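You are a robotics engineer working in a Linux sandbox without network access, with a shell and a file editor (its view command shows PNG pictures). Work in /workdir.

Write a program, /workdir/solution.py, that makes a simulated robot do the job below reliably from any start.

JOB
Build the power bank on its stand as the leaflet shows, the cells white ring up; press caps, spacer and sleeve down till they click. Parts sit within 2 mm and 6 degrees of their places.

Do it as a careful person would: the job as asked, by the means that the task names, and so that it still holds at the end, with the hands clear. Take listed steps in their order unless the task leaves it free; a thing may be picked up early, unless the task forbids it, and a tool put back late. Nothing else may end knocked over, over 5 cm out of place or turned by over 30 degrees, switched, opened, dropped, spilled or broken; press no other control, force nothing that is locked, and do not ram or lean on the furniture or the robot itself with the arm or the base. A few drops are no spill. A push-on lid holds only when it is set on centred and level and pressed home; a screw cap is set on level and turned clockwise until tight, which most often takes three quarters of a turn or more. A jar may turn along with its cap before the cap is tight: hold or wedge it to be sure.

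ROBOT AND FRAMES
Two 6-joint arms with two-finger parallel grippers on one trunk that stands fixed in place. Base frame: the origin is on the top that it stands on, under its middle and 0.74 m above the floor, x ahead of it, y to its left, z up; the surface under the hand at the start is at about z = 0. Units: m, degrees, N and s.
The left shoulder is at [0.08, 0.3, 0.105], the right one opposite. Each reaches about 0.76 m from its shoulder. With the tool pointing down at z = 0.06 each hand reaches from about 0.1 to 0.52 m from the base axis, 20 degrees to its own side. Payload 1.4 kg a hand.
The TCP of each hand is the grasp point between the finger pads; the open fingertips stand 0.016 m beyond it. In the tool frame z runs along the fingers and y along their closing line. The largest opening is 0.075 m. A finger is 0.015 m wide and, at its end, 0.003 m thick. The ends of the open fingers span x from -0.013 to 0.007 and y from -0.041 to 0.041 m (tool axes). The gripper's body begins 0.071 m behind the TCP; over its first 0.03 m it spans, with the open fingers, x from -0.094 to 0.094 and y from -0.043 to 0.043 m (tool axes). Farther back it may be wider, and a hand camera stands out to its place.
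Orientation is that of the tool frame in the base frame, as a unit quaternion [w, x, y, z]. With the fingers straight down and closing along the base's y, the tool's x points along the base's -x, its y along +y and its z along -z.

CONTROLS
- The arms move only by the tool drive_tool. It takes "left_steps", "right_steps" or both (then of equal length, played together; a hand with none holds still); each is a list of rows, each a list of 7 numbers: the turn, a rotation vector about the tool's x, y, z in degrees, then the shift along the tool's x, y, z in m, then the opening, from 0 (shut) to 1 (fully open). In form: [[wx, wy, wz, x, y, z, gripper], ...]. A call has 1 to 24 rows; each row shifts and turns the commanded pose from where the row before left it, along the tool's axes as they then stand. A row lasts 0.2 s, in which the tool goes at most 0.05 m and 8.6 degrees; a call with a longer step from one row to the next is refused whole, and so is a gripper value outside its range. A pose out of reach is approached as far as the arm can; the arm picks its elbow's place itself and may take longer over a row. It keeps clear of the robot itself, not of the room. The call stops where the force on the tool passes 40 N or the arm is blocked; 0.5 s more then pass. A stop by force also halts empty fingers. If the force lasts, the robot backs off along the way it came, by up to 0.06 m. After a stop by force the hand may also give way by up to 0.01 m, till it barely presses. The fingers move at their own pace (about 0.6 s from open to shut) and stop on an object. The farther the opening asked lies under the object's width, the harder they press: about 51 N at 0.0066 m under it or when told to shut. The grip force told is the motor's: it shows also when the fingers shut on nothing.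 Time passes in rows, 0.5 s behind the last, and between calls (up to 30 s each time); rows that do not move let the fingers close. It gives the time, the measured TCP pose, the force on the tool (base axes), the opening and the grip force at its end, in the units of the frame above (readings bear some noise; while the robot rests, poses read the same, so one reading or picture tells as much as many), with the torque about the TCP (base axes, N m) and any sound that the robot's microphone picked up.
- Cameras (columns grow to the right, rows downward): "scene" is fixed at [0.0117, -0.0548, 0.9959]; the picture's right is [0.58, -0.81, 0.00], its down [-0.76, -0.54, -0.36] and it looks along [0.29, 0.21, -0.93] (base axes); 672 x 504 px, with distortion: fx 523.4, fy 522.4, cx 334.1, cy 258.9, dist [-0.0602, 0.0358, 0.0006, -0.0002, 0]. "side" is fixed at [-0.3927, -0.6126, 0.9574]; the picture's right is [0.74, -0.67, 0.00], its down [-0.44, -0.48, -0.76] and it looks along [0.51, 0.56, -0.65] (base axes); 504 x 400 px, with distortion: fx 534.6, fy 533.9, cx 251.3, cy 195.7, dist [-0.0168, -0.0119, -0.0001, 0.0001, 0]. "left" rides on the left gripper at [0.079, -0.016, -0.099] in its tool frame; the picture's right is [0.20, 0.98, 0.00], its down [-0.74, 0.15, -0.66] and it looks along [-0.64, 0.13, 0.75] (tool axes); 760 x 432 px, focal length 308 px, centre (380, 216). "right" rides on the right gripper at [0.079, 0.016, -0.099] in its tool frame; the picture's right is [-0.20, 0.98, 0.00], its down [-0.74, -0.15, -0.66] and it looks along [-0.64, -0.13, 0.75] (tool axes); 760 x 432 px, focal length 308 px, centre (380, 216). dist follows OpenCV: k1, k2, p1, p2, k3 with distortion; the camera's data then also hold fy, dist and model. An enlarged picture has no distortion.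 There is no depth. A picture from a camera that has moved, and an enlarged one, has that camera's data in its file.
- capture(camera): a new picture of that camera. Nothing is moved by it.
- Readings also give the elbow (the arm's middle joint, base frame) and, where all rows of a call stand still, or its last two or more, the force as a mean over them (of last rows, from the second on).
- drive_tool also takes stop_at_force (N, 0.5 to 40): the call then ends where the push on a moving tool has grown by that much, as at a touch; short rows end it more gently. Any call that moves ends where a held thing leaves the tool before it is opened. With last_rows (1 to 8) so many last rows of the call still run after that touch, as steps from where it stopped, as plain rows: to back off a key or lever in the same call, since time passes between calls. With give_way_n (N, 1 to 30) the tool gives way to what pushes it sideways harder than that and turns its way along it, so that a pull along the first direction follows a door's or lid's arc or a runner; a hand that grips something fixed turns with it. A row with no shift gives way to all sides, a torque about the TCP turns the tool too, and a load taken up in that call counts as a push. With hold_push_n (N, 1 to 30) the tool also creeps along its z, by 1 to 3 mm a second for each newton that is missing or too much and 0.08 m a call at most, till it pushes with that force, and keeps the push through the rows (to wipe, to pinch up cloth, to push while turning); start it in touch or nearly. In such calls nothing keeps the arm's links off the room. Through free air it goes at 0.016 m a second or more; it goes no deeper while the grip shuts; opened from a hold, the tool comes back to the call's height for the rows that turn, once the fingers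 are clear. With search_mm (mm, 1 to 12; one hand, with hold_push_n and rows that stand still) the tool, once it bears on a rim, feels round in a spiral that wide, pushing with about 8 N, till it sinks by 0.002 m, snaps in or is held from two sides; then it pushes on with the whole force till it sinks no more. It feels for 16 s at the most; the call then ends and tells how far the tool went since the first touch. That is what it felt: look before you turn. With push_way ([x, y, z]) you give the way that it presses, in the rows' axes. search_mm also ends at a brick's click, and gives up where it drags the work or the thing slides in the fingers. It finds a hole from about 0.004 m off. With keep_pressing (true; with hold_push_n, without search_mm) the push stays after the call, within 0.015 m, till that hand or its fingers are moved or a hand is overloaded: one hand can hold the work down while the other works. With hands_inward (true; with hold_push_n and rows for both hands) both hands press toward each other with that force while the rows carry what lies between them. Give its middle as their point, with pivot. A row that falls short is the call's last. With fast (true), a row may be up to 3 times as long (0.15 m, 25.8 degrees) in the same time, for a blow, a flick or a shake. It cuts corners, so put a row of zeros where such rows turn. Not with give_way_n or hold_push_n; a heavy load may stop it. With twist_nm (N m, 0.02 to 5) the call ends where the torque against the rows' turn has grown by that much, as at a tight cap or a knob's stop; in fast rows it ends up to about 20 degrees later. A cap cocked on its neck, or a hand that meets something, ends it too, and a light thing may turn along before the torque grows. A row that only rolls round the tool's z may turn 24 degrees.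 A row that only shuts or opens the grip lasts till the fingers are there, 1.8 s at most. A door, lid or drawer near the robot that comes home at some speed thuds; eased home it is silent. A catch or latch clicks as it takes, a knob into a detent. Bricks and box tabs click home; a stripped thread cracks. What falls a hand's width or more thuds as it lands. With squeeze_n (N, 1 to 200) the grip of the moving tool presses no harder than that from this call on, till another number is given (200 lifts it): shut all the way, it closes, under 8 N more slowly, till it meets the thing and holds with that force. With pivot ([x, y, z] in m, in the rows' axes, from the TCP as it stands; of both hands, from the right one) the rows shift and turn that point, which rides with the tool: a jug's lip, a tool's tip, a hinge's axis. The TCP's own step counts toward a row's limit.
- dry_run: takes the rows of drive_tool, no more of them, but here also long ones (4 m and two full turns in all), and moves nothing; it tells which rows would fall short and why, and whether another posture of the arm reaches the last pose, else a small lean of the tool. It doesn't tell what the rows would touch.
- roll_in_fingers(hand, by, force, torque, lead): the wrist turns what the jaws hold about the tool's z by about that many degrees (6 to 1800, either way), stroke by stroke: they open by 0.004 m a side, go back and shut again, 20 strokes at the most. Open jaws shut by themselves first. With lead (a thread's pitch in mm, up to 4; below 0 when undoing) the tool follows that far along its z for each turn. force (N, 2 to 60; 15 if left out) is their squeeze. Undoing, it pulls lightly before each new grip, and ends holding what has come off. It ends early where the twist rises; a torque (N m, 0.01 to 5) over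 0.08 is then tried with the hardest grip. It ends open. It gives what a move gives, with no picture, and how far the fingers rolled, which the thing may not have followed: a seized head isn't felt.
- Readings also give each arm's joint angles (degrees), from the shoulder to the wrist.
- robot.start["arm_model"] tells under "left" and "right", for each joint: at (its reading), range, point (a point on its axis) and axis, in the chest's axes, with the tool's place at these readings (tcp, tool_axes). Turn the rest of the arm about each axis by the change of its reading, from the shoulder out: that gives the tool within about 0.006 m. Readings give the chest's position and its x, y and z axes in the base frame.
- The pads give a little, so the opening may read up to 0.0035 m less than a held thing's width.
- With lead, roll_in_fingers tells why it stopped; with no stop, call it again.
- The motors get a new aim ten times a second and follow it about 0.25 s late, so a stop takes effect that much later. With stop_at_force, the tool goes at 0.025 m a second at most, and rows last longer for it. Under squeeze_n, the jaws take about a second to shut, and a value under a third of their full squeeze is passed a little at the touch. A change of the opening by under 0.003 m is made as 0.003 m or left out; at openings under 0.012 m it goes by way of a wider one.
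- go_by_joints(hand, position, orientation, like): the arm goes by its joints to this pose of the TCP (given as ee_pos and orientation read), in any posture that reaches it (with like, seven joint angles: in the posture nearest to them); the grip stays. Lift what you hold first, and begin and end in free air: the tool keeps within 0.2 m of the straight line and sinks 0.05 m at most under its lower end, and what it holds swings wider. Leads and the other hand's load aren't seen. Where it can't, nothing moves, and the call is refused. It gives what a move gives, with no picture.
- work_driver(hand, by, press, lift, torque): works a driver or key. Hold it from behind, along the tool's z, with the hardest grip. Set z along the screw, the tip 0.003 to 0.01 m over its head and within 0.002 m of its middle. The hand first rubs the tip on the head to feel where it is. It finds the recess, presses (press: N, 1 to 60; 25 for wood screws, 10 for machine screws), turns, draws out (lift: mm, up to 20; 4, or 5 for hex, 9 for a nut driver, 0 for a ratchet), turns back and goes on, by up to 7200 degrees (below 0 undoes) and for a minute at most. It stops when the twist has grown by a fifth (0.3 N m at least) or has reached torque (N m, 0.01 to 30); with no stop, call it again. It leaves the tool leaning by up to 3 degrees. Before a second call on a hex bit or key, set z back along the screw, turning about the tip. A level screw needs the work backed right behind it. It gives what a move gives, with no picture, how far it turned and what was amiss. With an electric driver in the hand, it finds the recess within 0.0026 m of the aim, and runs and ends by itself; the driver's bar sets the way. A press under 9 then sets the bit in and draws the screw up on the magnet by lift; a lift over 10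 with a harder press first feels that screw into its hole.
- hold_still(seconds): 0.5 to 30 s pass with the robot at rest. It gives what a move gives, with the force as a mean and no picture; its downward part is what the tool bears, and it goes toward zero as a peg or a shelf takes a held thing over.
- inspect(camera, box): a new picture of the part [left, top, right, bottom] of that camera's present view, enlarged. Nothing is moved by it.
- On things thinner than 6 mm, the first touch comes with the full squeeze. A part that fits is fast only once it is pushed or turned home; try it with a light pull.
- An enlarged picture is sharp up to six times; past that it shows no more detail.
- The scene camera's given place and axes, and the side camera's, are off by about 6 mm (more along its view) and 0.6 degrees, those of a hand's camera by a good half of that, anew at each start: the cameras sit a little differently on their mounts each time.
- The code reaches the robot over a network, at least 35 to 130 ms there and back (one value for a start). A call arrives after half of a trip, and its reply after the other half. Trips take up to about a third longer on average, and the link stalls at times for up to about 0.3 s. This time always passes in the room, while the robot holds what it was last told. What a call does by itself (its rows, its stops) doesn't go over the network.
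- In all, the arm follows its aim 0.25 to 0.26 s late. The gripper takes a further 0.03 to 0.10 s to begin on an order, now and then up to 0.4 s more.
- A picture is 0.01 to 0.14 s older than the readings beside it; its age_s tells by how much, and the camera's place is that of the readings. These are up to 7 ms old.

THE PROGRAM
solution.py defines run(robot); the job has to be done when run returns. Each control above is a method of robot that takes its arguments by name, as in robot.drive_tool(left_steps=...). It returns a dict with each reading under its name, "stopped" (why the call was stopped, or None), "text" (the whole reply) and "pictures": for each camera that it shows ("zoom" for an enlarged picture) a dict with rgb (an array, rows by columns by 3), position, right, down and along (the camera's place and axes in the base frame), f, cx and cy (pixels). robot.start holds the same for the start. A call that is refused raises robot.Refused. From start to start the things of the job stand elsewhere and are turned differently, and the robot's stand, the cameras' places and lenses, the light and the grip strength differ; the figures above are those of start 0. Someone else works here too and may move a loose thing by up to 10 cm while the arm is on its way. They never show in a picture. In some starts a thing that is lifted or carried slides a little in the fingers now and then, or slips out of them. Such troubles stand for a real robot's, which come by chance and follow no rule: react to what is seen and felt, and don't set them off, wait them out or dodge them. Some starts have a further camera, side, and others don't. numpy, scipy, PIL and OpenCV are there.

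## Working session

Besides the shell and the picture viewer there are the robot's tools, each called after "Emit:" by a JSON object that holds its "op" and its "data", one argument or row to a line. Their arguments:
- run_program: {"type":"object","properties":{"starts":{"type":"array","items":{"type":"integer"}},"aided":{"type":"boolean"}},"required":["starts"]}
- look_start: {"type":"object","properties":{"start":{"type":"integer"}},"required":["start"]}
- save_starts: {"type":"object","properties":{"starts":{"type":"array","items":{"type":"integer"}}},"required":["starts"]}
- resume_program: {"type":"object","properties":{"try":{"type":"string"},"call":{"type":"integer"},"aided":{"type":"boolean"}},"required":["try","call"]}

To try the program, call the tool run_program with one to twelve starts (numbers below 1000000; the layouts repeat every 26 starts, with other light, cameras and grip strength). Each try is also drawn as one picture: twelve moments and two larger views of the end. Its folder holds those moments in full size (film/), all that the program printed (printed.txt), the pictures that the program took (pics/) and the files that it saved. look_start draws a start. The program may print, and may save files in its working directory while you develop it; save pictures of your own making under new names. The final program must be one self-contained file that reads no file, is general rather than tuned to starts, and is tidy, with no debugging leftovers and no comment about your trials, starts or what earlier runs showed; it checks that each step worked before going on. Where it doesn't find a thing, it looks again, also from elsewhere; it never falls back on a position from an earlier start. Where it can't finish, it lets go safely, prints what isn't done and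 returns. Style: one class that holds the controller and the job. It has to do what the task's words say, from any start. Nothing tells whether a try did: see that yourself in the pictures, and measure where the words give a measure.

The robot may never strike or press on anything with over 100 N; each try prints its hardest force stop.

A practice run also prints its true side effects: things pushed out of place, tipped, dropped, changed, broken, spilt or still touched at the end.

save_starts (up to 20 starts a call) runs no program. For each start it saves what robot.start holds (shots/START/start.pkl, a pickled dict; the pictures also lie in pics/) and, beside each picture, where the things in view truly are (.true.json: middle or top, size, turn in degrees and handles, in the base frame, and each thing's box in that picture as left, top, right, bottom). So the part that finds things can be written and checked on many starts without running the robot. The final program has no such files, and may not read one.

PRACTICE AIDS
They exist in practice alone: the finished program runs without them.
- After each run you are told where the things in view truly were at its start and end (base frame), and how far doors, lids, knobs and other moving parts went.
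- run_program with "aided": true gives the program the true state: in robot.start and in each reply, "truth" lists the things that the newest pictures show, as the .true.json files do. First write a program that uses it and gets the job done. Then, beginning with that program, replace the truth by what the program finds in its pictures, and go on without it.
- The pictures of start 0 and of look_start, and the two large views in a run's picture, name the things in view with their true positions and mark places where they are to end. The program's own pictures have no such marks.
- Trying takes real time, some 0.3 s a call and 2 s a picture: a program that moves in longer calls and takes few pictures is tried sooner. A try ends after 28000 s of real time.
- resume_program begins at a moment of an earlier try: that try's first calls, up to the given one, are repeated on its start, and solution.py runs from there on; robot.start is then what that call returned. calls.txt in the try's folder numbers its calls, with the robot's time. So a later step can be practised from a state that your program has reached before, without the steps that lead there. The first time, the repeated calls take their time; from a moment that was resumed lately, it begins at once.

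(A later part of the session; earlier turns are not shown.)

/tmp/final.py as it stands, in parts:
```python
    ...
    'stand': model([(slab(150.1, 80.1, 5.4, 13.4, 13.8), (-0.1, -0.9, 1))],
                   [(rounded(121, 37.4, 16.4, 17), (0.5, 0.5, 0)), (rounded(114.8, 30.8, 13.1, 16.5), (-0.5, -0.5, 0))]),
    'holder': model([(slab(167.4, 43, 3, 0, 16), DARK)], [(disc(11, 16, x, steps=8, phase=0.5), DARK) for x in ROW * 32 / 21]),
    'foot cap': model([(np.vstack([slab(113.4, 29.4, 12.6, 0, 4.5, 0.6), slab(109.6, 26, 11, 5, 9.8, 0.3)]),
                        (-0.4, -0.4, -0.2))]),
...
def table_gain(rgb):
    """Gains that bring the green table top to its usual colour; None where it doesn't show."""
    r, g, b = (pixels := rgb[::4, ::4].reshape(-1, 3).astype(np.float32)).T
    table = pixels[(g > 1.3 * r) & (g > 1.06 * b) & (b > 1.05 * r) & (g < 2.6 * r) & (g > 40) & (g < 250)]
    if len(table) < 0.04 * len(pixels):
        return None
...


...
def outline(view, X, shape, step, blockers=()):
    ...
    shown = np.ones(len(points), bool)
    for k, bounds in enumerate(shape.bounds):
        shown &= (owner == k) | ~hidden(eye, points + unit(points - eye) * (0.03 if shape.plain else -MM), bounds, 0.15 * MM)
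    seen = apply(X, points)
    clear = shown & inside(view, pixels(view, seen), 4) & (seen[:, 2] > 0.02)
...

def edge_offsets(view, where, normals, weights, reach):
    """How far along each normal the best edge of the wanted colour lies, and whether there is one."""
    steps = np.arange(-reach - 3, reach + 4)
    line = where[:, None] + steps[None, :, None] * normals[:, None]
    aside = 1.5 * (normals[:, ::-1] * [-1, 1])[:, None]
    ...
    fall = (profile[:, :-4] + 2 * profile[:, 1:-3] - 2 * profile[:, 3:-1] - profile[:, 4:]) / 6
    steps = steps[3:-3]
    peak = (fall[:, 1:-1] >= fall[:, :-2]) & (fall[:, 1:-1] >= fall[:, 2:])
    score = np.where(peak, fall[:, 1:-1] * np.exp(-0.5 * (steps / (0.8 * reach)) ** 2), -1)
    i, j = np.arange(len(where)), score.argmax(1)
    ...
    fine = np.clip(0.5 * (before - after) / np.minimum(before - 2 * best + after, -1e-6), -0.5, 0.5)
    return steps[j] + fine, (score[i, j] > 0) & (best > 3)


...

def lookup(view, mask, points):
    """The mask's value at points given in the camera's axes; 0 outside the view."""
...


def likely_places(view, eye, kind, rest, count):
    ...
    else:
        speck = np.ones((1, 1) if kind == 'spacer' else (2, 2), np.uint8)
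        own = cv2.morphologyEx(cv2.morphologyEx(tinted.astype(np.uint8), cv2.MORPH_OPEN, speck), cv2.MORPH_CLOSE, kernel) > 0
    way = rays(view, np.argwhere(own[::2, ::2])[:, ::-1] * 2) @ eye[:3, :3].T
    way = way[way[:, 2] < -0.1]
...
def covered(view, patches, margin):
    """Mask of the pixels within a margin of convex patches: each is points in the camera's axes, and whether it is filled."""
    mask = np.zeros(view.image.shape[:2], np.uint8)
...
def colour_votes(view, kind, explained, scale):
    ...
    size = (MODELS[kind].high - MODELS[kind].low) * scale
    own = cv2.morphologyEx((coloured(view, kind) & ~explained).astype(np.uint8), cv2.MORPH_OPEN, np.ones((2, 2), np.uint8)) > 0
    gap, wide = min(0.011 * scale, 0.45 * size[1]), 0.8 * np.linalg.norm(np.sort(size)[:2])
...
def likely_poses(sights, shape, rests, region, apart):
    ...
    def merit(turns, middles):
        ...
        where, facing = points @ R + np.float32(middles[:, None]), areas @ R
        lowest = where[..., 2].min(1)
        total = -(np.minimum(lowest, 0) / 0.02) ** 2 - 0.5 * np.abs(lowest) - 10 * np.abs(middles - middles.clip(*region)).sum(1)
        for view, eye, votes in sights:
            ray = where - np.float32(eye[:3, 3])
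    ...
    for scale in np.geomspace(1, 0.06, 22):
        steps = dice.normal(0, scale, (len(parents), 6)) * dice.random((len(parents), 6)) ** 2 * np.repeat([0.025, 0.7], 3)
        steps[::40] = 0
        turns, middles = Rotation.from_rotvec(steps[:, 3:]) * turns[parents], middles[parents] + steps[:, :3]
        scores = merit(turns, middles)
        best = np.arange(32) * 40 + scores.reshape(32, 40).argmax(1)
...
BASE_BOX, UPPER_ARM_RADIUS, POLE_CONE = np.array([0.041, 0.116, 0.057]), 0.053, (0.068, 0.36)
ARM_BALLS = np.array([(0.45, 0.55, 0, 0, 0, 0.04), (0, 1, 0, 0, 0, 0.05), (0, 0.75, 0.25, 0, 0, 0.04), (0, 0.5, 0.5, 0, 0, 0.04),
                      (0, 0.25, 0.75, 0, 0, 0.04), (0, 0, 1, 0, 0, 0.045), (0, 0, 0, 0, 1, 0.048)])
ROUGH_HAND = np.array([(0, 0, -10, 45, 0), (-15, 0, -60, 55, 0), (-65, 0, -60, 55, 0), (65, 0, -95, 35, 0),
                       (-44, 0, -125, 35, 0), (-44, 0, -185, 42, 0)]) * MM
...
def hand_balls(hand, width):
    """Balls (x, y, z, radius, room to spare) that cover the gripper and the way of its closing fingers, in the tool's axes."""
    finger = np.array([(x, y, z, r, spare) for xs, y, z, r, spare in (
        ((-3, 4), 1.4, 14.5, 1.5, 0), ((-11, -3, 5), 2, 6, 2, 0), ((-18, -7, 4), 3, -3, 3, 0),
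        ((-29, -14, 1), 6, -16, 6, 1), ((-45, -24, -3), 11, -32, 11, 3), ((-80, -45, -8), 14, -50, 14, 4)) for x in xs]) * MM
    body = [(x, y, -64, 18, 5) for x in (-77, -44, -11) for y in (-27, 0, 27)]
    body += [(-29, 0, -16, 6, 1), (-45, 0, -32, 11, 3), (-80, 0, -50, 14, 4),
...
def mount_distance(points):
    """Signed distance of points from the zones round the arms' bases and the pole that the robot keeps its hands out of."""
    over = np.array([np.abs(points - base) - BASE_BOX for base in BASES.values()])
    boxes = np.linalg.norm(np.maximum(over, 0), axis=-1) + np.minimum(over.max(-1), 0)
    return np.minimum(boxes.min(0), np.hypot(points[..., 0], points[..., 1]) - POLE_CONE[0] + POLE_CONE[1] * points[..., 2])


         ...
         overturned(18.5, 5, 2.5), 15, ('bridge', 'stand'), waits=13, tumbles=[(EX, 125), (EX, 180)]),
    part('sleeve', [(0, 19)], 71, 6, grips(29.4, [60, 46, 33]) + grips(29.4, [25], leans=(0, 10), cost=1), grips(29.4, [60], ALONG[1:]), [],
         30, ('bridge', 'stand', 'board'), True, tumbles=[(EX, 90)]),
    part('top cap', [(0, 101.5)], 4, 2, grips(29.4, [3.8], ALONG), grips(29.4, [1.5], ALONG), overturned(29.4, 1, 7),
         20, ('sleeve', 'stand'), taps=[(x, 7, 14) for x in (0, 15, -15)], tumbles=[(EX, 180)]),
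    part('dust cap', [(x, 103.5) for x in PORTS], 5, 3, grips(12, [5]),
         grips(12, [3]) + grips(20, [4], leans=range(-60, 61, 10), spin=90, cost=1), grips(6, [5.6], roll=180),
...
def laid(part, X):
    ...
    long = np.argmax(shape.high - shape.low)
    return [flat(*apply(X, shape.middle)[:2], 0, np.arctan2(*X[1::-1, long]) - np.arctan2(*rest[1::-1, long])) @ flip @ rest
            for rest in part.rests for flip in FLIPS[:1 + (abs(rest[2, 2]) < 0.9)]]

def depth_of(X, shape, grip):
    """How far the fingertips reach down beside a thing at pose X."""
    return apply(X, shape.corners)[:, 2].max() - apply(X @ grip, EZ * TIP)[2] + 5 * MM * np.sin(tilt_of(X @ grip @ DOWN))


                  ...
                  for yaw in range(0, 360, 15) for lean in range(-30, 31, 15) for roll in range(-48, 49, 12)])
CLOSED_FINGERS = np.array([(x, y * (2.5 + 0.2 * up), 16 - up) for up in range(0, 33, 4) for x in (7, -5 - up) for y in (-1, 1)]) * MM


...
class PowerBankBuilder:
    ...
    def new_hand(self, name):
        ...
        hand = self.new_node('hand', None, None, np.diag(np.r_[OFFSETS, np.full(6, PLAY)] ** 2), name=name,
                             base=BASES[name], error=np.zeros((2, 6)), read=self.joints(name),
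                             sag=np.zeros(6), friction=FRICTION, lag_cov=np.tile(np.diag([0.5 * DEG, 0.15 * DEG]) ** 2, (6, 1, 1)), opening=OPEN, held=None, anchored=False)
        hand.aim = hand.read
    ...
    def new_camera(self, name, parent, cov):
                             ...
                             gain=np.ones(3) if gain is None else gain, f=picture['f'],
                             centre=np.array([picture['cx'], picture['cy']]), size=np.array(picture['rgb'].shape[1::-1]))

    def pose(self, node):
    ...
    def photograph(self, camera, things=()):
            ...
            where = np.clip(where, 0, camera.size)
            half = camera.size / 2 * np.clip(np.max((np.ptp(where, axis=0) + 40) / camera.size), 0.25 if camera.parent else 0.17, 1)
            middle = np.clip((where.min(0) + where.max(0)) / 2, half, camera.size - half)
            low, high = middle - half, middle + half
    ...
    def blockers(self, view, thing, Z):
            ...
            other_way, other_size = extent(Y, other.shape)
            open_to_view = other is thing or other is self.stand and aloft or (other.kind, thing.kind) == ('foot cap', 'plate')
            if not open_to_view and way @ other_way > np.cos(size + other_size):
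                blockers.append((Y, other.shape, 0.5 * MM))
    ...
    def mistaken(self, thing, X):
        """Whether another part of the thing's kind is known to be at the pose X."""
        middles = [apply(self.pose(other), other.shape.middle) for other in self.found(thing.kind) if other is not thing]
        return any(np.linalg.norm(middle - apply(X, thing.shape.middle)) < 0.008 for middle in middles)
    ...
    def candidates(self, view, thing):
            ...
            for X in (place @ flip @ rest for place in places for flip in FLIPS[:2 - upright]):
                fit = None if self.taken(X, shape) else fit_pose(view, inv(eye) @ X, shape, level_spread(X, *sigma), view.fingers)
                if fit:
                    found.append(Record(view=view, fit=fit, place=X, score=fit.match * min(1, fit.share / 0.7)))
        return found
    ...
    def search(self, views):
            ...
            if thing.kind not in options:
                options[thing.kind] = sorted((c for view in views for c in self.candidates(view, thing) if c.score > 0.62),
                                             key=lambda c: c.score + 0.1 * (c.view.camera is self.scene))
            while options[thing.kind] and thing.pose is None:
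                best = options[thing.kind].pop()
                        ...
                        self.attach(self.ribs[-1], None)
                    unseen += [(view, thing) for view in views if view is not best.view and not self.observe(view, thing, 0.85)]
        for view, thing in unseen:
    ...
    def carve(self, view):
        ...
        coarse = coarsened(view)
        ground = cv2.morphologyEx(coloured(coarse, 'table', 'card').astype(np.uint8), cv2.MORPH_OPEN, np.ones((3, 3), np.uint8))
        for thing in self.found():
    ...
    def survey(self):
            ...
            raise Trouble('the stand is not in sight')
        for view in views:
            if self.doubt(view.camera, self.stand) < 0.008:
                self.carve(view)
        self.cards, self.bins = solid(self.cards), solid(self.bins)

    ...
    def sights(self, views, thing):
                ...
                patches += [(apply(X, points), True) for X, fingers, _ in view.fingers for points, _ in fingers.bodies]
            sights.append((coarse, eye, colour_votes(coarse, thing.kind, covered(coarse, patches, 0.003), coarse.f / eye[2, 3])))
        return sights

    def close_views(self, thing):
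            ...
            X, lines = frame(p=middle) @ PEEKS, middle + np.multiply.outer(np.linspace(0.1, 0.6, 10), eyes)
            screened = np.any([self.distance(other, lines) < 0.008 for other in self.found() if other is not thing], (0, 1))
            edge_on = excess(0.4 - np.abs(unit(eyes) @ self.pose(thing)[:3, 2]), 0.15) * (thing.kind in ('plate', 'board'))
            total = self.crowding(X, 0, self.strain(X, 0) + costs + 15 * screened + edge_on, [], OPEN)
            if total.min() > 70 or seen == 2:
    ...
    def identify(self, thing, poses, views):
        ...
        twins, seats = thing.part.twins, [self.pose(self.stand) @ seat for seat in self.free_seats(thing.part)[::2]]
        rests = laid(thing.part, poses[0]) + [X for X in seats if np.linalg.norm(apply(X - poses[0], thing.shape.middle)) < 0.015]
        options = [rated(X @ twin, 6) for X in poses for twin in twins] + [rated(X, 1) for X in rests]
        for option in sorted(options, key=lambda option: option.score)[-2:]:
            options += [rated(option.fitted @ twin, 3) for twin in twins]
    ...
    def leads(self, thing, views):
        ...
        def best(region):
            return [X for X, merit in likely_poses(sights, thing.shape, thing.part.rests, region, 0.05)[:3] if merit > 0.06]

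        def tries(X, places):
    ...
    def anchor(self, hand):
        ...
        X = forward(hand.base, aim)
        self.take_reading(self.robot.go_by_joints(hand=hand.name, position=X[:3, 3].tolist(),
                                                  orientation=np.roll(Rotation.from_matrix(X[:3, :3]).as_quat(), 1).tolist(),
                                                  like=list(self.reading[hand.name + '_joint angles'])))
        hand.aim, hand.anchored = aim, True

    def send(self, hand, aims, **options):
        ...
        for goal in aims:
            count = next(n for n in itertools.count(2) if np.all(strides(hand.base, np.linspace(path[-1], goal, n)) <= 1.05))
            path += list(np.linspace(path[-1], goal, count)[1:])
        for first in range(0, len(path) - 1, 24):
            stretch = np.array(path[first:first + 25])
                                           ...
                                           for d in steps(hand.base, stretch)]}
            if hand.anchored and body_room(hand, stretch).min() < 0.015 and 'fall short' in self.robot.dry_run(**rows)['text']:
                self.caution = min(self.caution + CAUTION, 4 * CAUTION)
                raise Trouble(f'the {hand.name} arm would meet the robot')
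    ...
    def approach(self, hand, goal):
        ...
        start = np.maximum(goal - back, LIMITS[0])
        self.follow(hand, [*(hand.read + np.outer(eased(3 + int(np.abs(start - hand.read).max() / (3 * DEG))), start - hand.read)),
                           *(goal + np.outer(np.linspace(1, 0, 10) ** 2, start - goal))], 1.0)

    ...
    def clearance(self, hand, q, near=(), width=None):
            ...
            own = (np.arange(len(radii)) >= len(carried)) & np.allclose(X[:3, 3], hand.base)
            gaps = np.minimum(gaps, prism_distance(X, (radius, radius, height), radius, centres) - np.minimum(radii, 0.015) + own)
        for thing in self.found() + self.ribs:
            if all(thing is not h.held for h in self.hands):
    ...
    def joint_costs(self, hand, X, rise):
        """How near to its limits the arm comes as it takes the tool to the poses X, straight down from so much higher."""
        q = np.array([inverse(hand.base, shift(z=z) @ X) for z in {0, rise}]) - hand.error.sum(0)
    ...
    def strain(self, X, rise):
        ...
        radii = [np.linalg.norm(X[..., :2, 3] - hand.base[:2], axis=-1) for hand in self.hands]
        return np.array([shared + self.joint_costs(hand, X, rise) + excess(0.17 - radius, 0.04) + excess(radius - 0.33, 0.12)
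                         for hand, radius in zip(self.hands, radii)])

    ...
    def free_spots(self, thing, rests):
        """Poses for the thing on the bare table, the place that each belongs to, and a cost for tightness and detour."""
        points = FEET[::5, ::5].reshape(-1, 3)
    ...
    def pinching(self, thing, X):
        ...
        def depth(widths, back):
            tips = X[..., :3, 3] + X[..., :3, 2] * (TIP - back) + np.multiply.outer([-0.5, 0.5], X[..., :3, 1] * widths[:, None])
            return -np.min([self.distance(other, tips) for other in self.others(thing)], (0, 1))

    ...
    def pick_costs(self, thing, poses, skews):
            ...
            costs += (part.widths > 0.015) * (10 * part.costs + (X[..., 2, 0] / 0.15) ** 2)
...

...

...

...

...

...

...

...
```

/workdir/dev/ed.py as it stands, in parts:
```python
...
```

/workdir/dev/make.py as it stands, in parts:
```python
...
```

```bash
cd /workdir && cp -r src /tmp/src_059 && cat > /tmp/e2.py <<'EOF'
import sys; sys.path.insert(0,'/workdir/dev')
from ed import *
sub('f',"part('dust cap', [(x, 103.5) for x in PORTS], 5, 3,","part('dust cap', [(x, 103.5) for x in PORTS], 5, 4,")
sub('c',"[(rounded(121, 37.4, 16.4, 17), (0.5, 0.5, 0)), (rounded","[(rounded(121, 37.4, 16.4, 17), (0.5, 0.5, 0)),\n                    (rounded")
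sub('c',"0, 16), DARK)], [(disc(11","0, 16), DARK)],\n                    [(disc(11")
sub('d',"""    for k, bounds in enumerate(shape.bounds):
        shown &= (owner == k) | ~hidden(eye, points + unit(points - eye) * (0.03 if shape.plain else -MM), bounds, 0.15 * MM)
""","""    probes = points + unit(points - eye) * (0.03 if shape.plain else -MM)
    for k, bounds in enumerate(shape.bounds):
        shown &= (owner == k) | ~hidden(eye, probes, bounds, 0.15 * MM)
""")
sub('d',"""def lookup(view, mask, points):""",'''def cleaned(mask, size):
    """The mask, as bytes, without the specks that are under so many pixels wide."""
    return cv2.morphologyEx(mask.astype(np.uint8), cv2.MORPH_OPEN, np.ones((size, size), np.uint8))


def lookup(view, mask, points):''')
sub('d',"""        speck = np.ones((1, 1) if kind == 'spacer' else (2, 2), np.uint8)
        own = cv2.morphologyEx(cv2.morphologyEx(tinted.astype(np.uint8), cv2.MORPH_OPEN, speck), cv2.MORPH_CLOSE, kernel) > 0
""","""        own = cv2.morphologyEx(cleaned(tinted, 1 if kind == 'spacer' else 2), cv2.MORPH_CLOSE, kernel) > 0
""")
sub('d','"""Mask of the pixels within a margin of convex patches: each is points in the camera\'s axes, and whether it is filled."""','"""Mask of the pixels within a margin of convex patches: (points in the camera\'s axes, whether it is filled)."""')
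sub('d',"cv2.morphologyEx((coloured(view, kind) & ~explained).astype(np.uint8), cv2.MORPH_OPEN, np.ones((2, 2), np.uint8)) > 0","cleaned(coloured(view, kind) & ~explained, 2) > 0")
sub('d',"""        lowest = where[..., 2].min(1)
        total = -(np.minimum(lowest, 0) / 0.02) ** 2 - 0.5 * np.abs(lowest) - 10 * np.abs(middles - middles.clip(*region)).sum(1)
""","""        lowest, outside = where[..., 2].min(1), np.abs(middles - middles.clip(*region)).sum(1)
        total = -(np.minimum(lowest, 0) / 0.02) ** 2 - 0.5 * np.abs(lowest) - 10 * outside
""")
sub('d',"""        steps = dice.normal(0, scale, (len(parents), 6)) * dice.random((len(parents), 6)) ** 2 * np.repeat([0.025, 0.7], 3)
        steps[::40] = 0
        turns, middles = Rotation.from_rotvec(steps[:, 3:]) * turns[parents], middles[parents] + steps[:, :3]
""","""        jumps = dice.normal(0, scale, (len(parents), 6)) * dice.random((len(parents), 6)) ** 2
        jumps[::40] = 0
        turns = Rotation.from_rotvec(0.7 * jumps[:, 3:]) * turns[parents]
        middles = middles[parents] + 0.025 * jumps[:, :3]
""")
sub('d',"""    steps = np.arange(-reach - 3, reach + 4)
    line = where[:, None] + steps[None, :, None] * normals[:, None]""","""    span = np.arange(-reach - 3, reach + 4)
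    line = where[:, None] + span[None, :, None] * normals[:, None]""")
sub('d',"    steps = steps[3:-3]\n","    span = span[3:-3]\n")
sub('d',"(steps / (0.8 * reach))","(span / (0.8 * reach))")
sub('d',"return steps[j] + fine","return span[j] + fine")
sub('d',"""    r, g, b = (pixels := rgb[::4, ::4].reshape(-1, 3).astype(np.float32)).T
    table = pixels[(g""","""    r, g, b = (colours := rgb[::4, ::4].reshape(-1, 3).astype(np.float32)).T
    table = colours[(g""")
sub('d',"0.04 * len(pixels)","0.04 * len(colours)")
between('e',"ARM_BALLS = ","ROUGH_HAND =","""# Each ball on the arm is a blend of the five points of the chain, and has a radius.
ARM_BALLS = np.array([(0.45, 0.55, 0, 0, 0, 0.04), (0, 1, 0, 0, 0, 0.05), (0, 0.75, 0.25, 0, 0, 0.04),
                      (0, 0.5, 0.5, 0, 0, 0.04), (0, 0.25, 0.75, 0, 0, 0.04), (0, 0, 1, 0, 0, 0.045),
                      (0, 0, 0, 0, 1, 0.048)])
""")
sub('e',"that cover the gripper and the way of its closing fingers, in the tool's axes.","on the gripper and the way of its fingers, in the tool's axes.")
between('e',"    finger = np.array([(x, y, z, r, spare)","    body = [(x","""    rows = (((-3, 4), 1.4, 14.5, 1.5, 0), ((-11, -3, 5), 2, 6, 2, 0), ((-18, -7, 4), 3, -3, 3, 0),
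            ((-29, -14, 1), 6, -16, 6, 1), ((-45, -24, -3), 11, -32, 11, 3), ((-80, -45, -8), 14, -50, 14, 4))
    finger = np.array([(x, *rest) for xs, *rest in rows for x in xs]) * MM
""")
sub('e',"from the zones round the arms' bases and the pole that the robot keeps its hands out of.","from the zones round the bases and the pole that the robot keeps its hands out of.")
sub('e',"""    return np.minimum(boxes.min(0), np.hypot(points[..., 0], points[..., 1]) - POLE_CONE[0] + POLE_CONE[1] * points[..., 2])
""","""    cone = np.hypot(points[..., 0], points[..., 1]) - POLE_CONE[0] + POLE_CONE[1] * points[..., 2]
    return np.minimum(boxes.min(0), cone)
""")
sub('f',"leans=(0, 10), cost=1), grips(29.4, [60], ALONG[1:]), [],","leans=(0, 10), cost=1),\n         grips(29.4, [60], ALONG[1:]), [],")
sub('f',"""    return [flat(*apply(X, shape.middle)[:2], 0, np.arctan2(*X[1::-1, long]) - np.arctan2(*rest[1::-1, long])) @ flip @ rest
""","""    place, heading = apply(X, shape.middle)[:2], np.arctan2(*X[1::-1, long])
    return [flat(*place, 0, heading - np.arctan2(*rest[1::-1, long])) @ flip @ rest
""")
sub('f',"""    return apply(X, shape.corners)[:, 2].max() - apply(X @ grip, EZ * TIP)[2] + 5 * MM * np.sin(tilt_of(X @ grip @ DOWN))
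""","""    tool = X @ grip
    return apply(X, shape.corners)[:, 2].max() - apply(tool, EZ * TIP)[2] + 5 * MM * np.sin(tilt_of(tool @ DOWN))
""")
sub('f',"16 - up) for up in range(0, 33, 4)","16 - up)\n                           for up in range(0, 33, 4)")
sub('g',"""base=BASES[name], error=np.zeros((2, 6)), read=self.joints(name),
                             sag=np.zeros(6), friction=FRICTION, lag_cov=np.tile(np.diag([0.5 * DEG, 0.15 * DEG]) ** 2, (6, 1, 1)), opening=OPEN, held=None, anchored=False)""",
"""base=BASES[name], error=np.zeros((2, 6)), read=self.joints(name), sag=np.zeros(6),
                             friction=FRICTION, lag_cov=np.tile(np.diag([0.5 * DEG, 0.15 * DEG]) ** 2, (6, 1, 1)),
                             opening=OPEN, held=None, anchored=False)""")
sub('g',"picture['cy']]), size=np.array(picture","picture['cy']]),\n                             size=np.array(picture")
sub('g',"""            half = camera.size / 2 * np.clip(np.max((np.ptp(where, axis=0) + 40) / camera.size), 0.25 if camera.parent else 0.17, 1)
""","""            share = np.max((np.ptp(where, axis=0) + 40) / camera.size)
            half = camera.size / 2 * np.clip(share, 0.25 if camera.parent else 0.17, 1)
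""")
sub('g',"""            open_to_view = other is thing or other is self.stand and aloft or (other.kind, thing.kind) == ('foot cap', 'plate')
            if not open_to_view and way""","""            beneath = other is self.stand and aloft or (other.kind, thing.kind) == ('foot cap', 'plate')
            if other is not thing and not beneath and way""")
sub('g',"[apply(self.pose(other), other.shape.middle) for other in self.found(thing.kind) if other is not thing]","[apply(self.pose(t), t.shape.middle) for t in self.found(thing.kind) if t is not thing]")
sub('g',"""                fit = None if self.taken(X, shape) else fit_pose(view, inv(eye) @ X, shape, level_spread(X, *sigma), view.fingers)
                if fit:
""","""                if self.taken(X, shape):
                    continue
                if fit := fit_pose(view, inv(eye) @ X, shape, level_spread(X, *sigma), view.fingers):
""")
sub('g',"""                options[thing.kind] = sorted((c for view in views for c in self.candidates(view, thing) if c.score > 0.62),
                                             key=lambda c: c.score + 0.1 * (c.view.camera is self.scene))
""","""                good = [c for view in views for c in self.candidates(view, thing) if c.score > 0.62]
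                options[thing.kind] = sorted(good, key=lambda c: c.score + 0.1 * (c.view.camera is self.scene))
""")
sub('g',"[(view, thing) for view in views if view is not best.view and not self.observe(view, thing, 0.85)]","[(v, thing) for v in views if v is not best.view and not self.observe(v, thing, 0.85)]")
sub('g',"cv2.morphologyEx(coloured(coarse, 'table', 'card').astype(np.uint8), cv2.MORPH_OPEN, np.ones((3, 3), np.uint8))","cleaned(coloured(coarse, 'table', 'card'), 3)")
sub('g',"""            sights.append((coarse, eye, colour_votes(coarse, thing.kind, covered(coarse, patches, 0.003), coarse.f / eye[2, 3])))
""","""            votes = colour_votes(coarse, thing.kind, covered(coarse, patches, 0.003), coarse.f / eye[2, 3])
            sights.append((coarse, eye, votes))
""")
sub('g',"np.any([self.distance(other, lines) < 0.008 for other in self.found() if other is not thing], (0, 1))","np.any([self.distance(t, lines) < 0.008 for t in self.found() if t is not thing], (0, 1))")
sub('g',"""            edge_on = excess(0.4 - np.abs(unit(eyes) @ self.pose(thing)[:3, 2]), 0.15) * (thing.kind in ('plate', 'board'))
""","""            facing = np.abs(unit(eyes) @ self.pose(thing)[:3, 2])
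            edge_on = excess(0.4 - facing, 0.15) * (thing.kind in ('plate', 'board'))
""")
sub('g',"""            for view in views:
                if fit := self.measure(view, thing, STILL):
                    option.score += fit.count * max(2 * fit.match - 1, 0) * (1.2 if X[2, 2] > 0.7 else 1) * (1.1 if tilt == 1 else 1)
""","""            favour = (1.2 if X[2, 2] > 0.7 else 1) * (1.1 if tilt == 1 else 1)
            for view in views:
                if fit := self.measure(view, thing, STILL):
                    option.score += fit.count * max(2 * fit.match - 1, 0) * favour
""")
sub('g',"""        rests = laid(thing.part, poses[0]) + [X for X in seats if np.linalg.norm(apply(X - poses[0], thing.shape.middle)) < 0.015]
""","""        rests = laid(thing.part, poses[0])
        rests += [X for X in seats if np.linalg.norm(apply(X - poses[0], thing.shape.middle)) < 0.015]
""")
sub('g',"""            return [X for X, merit in likely_poses(sights, thing.shape, thing.part.rests, region, 0.05)[:3] if merit > 0.06]
""","""            likely = likely_poses(sights, thing.shape, thing.part.rests, region, 0.05)
            return [X for X, merit in likely[:3] if merit > 0.06]
""")
between('g',"        self.take_reading(self.robot.go_by_joints(","        hand.aim, hand.anchored = aim, True","""        quaternion, angles = Rotation.from_matrix(X[:3, :3]).as_quat(), self.reading[hand.name + '_joint angles']
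        self.take_reading(self.robot.go_by_joints(hand=hand.name, position=X[:3, 3].tolist(),
                                                  orientation=np.roll(quaternion, 1).tolist(), like=list(angles)))
""")
sub('g',"""            count = next(n for n in itertools.count(2) if np.all(strides(hand.base, np.linspace(path[-1], goal, n)) <= 1.05))
            path += list(np.linspace(path[-1], goal, count)[1:])
""","""            splits = (np.linspace(path[-1], goal, count) for count in itertools.count(2))
            path += list(next(split for split in splits if np.all(strides(hand.base, split) <= 1.05))[1:])
""")
sub('g',"""            if hand.anchored and body_room(hand, stretch).min() < 0.015 and 'fall short' in self.robot.dry_run(**rows)['text']:
""","""            close = hand.anchored and body_room(hand, stretch).min() < 0.015
            if close and 'fall short' in self.robot.dry_run(**rows)['text']:
""")
sub('g',"""        self.follow(hand, [*(hand.read + np.outer(eased(3 + int(np.abs(start - hand.read).max() / (3 * DEG))), start - hand.read)),
""","""        count = 3 + int(np.abs(start - hand.read).max() / (3 * DEG))
        self.follow(hand, [*(hand.read + np.outer(eased(count), start - hand.read)),
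""")
sub('g',"""            gaps = np.minimum(gaps, prism_distance(X, (radius, radius, height), radius, centres) - np.minimum(radii, 0.015) + own)
""","""            apart = prism_distance(X, (radius, radius, height), radius, centres)
            gaps = np.minimum(gaps, apart - np.minimum(radii, 0.015) + own)
""")
sub('h',"How near to its limits the arm comes as it takes the tool to the poses X, straight down from so much higher.","How near to its limits the arm comes as it lowers the tool to the poses X from so much higher.")
sub('h',"""        return np.array([shared + self.joint_costs(hand, X, rise) + excess(0.17 - radius, 0.04) + excess(radius - 0.33, 0.12)
                         for hand, radius in zip(self.hands, radii)])""","""        return np.array([shared + self.joint_costs(hand, X, rise) + excess(0.17 - r, 0.04) + excess(r - 0.33, 0.12)
                         for hand, r in zip(self.hands, radii)])""")
sub('h',"the place that each belongs to, and a cost for tightness and detour.","the place of each, and a cost for tightness and detour.")
sub('h',"""            tips = X[..., :3, 3] + X[..., :3, 2] * (TIP - back) + np.multiply.outer([-0.5, 0.5], X[..., :3, 1] * widths[:, None])
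""","""            middle = X[..., :3, 3] + X[..., :3, 2] * (TIP - back)
            tips = middle + np.multiply.outer([-0.5, 0.5], X[..., :3, 1] * widths[:, None])
""")
sub('h',"""        return self.crowding(X, 0.025, costs, [thing] + self.built() * (thing.parent is self.stand), part.widths + 0.014)
""","""        near = [thing] + self.built() * (thing.parent is self.stand)
        return self.crowding(X, 0.025, costs, near, part.widths + 0.014)
""")
sub('h',"""                total = costs[:, chosen] + excess(min(room[0], 0.008) - room.min(), 3 * MM) + excess(0.04 - room[-1], 0.015) + 15 * length
""","""                tight = excess(min(room[0], 0.008) - room.min(), 3 * MM) + excess(0.04 - room[-1], 0.015)
                total = costs[:, chosen] + tight + 15 * length
""")
sub('h',"@ frame(p=-middle) @ X for a in range(0, 360, 45)])","@ frame(p=-middle) @ X\n                                     for a in range(0, 360, 45)])")
sub('h',"""        spots, _, tight = self.free_spots(thing, [turn(EZ, a * DEG) @ rest for a in range(0, 360, 30) for rest in rests])
""","""        rests = [turn(EZ, a * DEG) @ rest for a in range(0, 360, 30) for rest in rests]
        spots, _, tight = self.free_spots(thing, rests)
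""")
sub('h',"""The giver's pose in the air at which the other hand can take the held thing from above, and that hand's grip and width.""","""The giver's pose in the air at which the other hand can take the held thing from above, and that
        hand's grip and width.""")
sub('h',"""        cost, k, dip = min(options)
        self.note('turning', spots[k][:3, 3], cost / 1000)
""","""        _, k, dip = min(options)
        self.note('turning', spots[k][:3, 3], min(options)[0] / 1000)
""")
sub('i',"""        postures = [self.posture(hand, shift(z=abs(aside) / 4) @ X @ shift(y=aside) @ inv(thing.pose)) for aside in asides]
        for q in sorted(postures, key=lambda q: excess(0.012 - self.clearance(hand, q), 0.004) + np.abs(q - hand.read).sum()):
""","""        postures = [self.posture(hand, shift(z=abs(y) / 4) @ X @ shift(y=y) @ inv(thing.pose)) for y in asides]
        postures.sort(key=lambda q: excess(0.012 - self.clearance(hand, q), 0.004) + np.abs(q - hand.read).sum())
        for q in postures:
""")
sub('i',"""        self.loosen(thing, level_spread(X, across, across, up, tilt, tilt, 0.01 if thing.kind == 'cell' and X[2, 2] > 0.7 else spin))
""","""        spin = 0.01 if thing.kind == 'cell' and X[2, 2] > 0.7 else spin
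        self.loosen(thing, level_spread(X, across, across, up, tilt, tilt, spin))
""")
sub('i',"""        self.take(hand, thing, X, spread(1, 0.3, 1, 1, 1.5, 0.5) + np.diag(np.r_[0.005 * askew[[0, 0, 0]], askew / 2] ** 2))
""","""        yielded = np.diag(np.r_[0.005 * askew[[0, 0, 0]], askew / 2] ** 2)
        self.take(hand, thing, X, spread(1, 0.3, 1, 1, 1.5, 0.5) + yielded)
""")
sub('i',"""        self.follow(hand, [self.posture(hand, X @ hooking(DIPS[dip], share) @ PINCHES[pinch]) for share in eased(16)], None)
""","""        self.tip(hand, X, dip, pinch, eased(16))
""")
sub('i',"""        self.follow(hand, [self.posture(hand, X @ hooking(DIPS[dip], share) @ PINCHES[pinch]) for share in 1 - eased(16)], None)
""","""        self.tip(hand, X, dip, pinch, 1 - eased(16))
""")
sub('i',"""    def hook(self, hand, sleeve, end, dip, pinch):""",'''    def tip(self, hand, X, dip, pinch, shares):
        """Turns the sleeve, which lies at the pose X, about its far edge by each share of the dip in turn."""
        self.follow(hand, [self.posture(hand, X @ hooking(DIPS[dip], s) @ PINCHES[pinch]) for s in shares], None)

    def hook(self, hand, sleeve, end, dip, pinch):''')
sub('i',"Where its top end is hard to get at, it is first laid down the other way round.","Where its top end is hard to get at, it is first laid the other way round.")
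sub('i',"""        costs = np.array([self.hook_costs(sleeve, self.pose(sleeve) @ end) + extra for end, extra in zip(ENDS, (0, 12 + reluctance))])
""","""        costs = np.array([self.hook_costs(sleeve, self.pose(sleeve) @ end) for end in ENDS])
        costs[1] += 12 + reluctance
""")
sub('i',"""        return [t for kind in thing.part.guides for t in (cells[:2] if kind == 'cell' else self.built(kind)) if t is not thing]
""","""        groups = [cells[:2] if kind == 'cell' else self.built(kind) for kind in thing.part.guides]
        return [t for group in groups for t in group if t is not thing]
""")
sub('i',"""        return frame(axes[:3, :3], apply(origin, seat[:3, 3] + EZ * thing.part.lead)) @ shift(z=height - thing.part.lead)
""","""        entry = frame(axes[:3, :3], apply(origin, seat[:3, 3] + EZ * thing.part.lead))
        return entry @ shift(z=height - thing.part.lead)
""")
sub('i',"""            if not any([self.observe(view, guide, 0.6, (STILL, SHOVE)[:1 + (guide is self.stand)]) for guide in self.guides(thing)]):
""","""            if not any([self.observe(view, guide, 0.6, (STILL, SHOVE) if guide is self.stand else (STILL,))
                        for guide in self.guides(thing)]):
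""")
sub('i',"""            if self.clearance(hand, hand.read) < 0 < body_room(hand, self.posture(hand, shift(z=0.03) @ self.pose(hand))):
""","""            higher = shift(z=0.03) @ self.pose(hand)
            if self.clearance(hand, hand.read) < 0 < body_room(hand, self.posture(hand, higher)):
""")
EOF
python3 /tmp/e2.py && python3 dev/make.py /tmp/final.py && awk 'length>120' /tmp/final.py
cat > dev/sol_caps.py <<'EOF'
import sys; sys.path.insert(0,'/workdir/dev')
from dbg import *
class Caps(Dev):
    def build(s): s.snap('survey'); s.cycles=0; super().build()
    def check(s,hand,thing,seat):
        r=super().check(hand,thing,seat)
        if thing.kind=='dust cap':
            s.cycles+=1; LOG('CYCLE',r)
            return r and s.cycles%4==0
        return r
def run(robot):
    Caps(robot).run()
EOF
cp dev/sol_caps.py solution.py; export OMP_NUM_THREADS=1; (timeout 500 python3 dev/mall.py 0 > /tmp/m0.txt 2>&1 & timeout 500 python3 dev/mall.py 1 > /tmp/m1.txt 2>&1; wait); cut -c1-200 /tmp/m0.txt /tmp/m1.txt | grep -v "\[\]$"; python3 dev/mstray.py plate "(EX,0)" 3 1 2>&1 | tail -4 | cut -c1-200
```

```text
2627 lines; longest 120
0 056_start104 307 {'plan': 15} ['bridge 11']
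cell: the cell does not go in
22 AttributeError("'Fake' object has no attribute 'capture'")
5 AttributeError("'Fake' object has no attribute 'capture'")
5 056_start135 298 {'plan': 14, 'WAYOUT': 1} ['dust cap 30']
055_start103 [332 133] l4/4! 0s
055_start94 [406 251] l35/35! rake l0/0! 2s
053_start66 [409 352] l17/17! 0s
```

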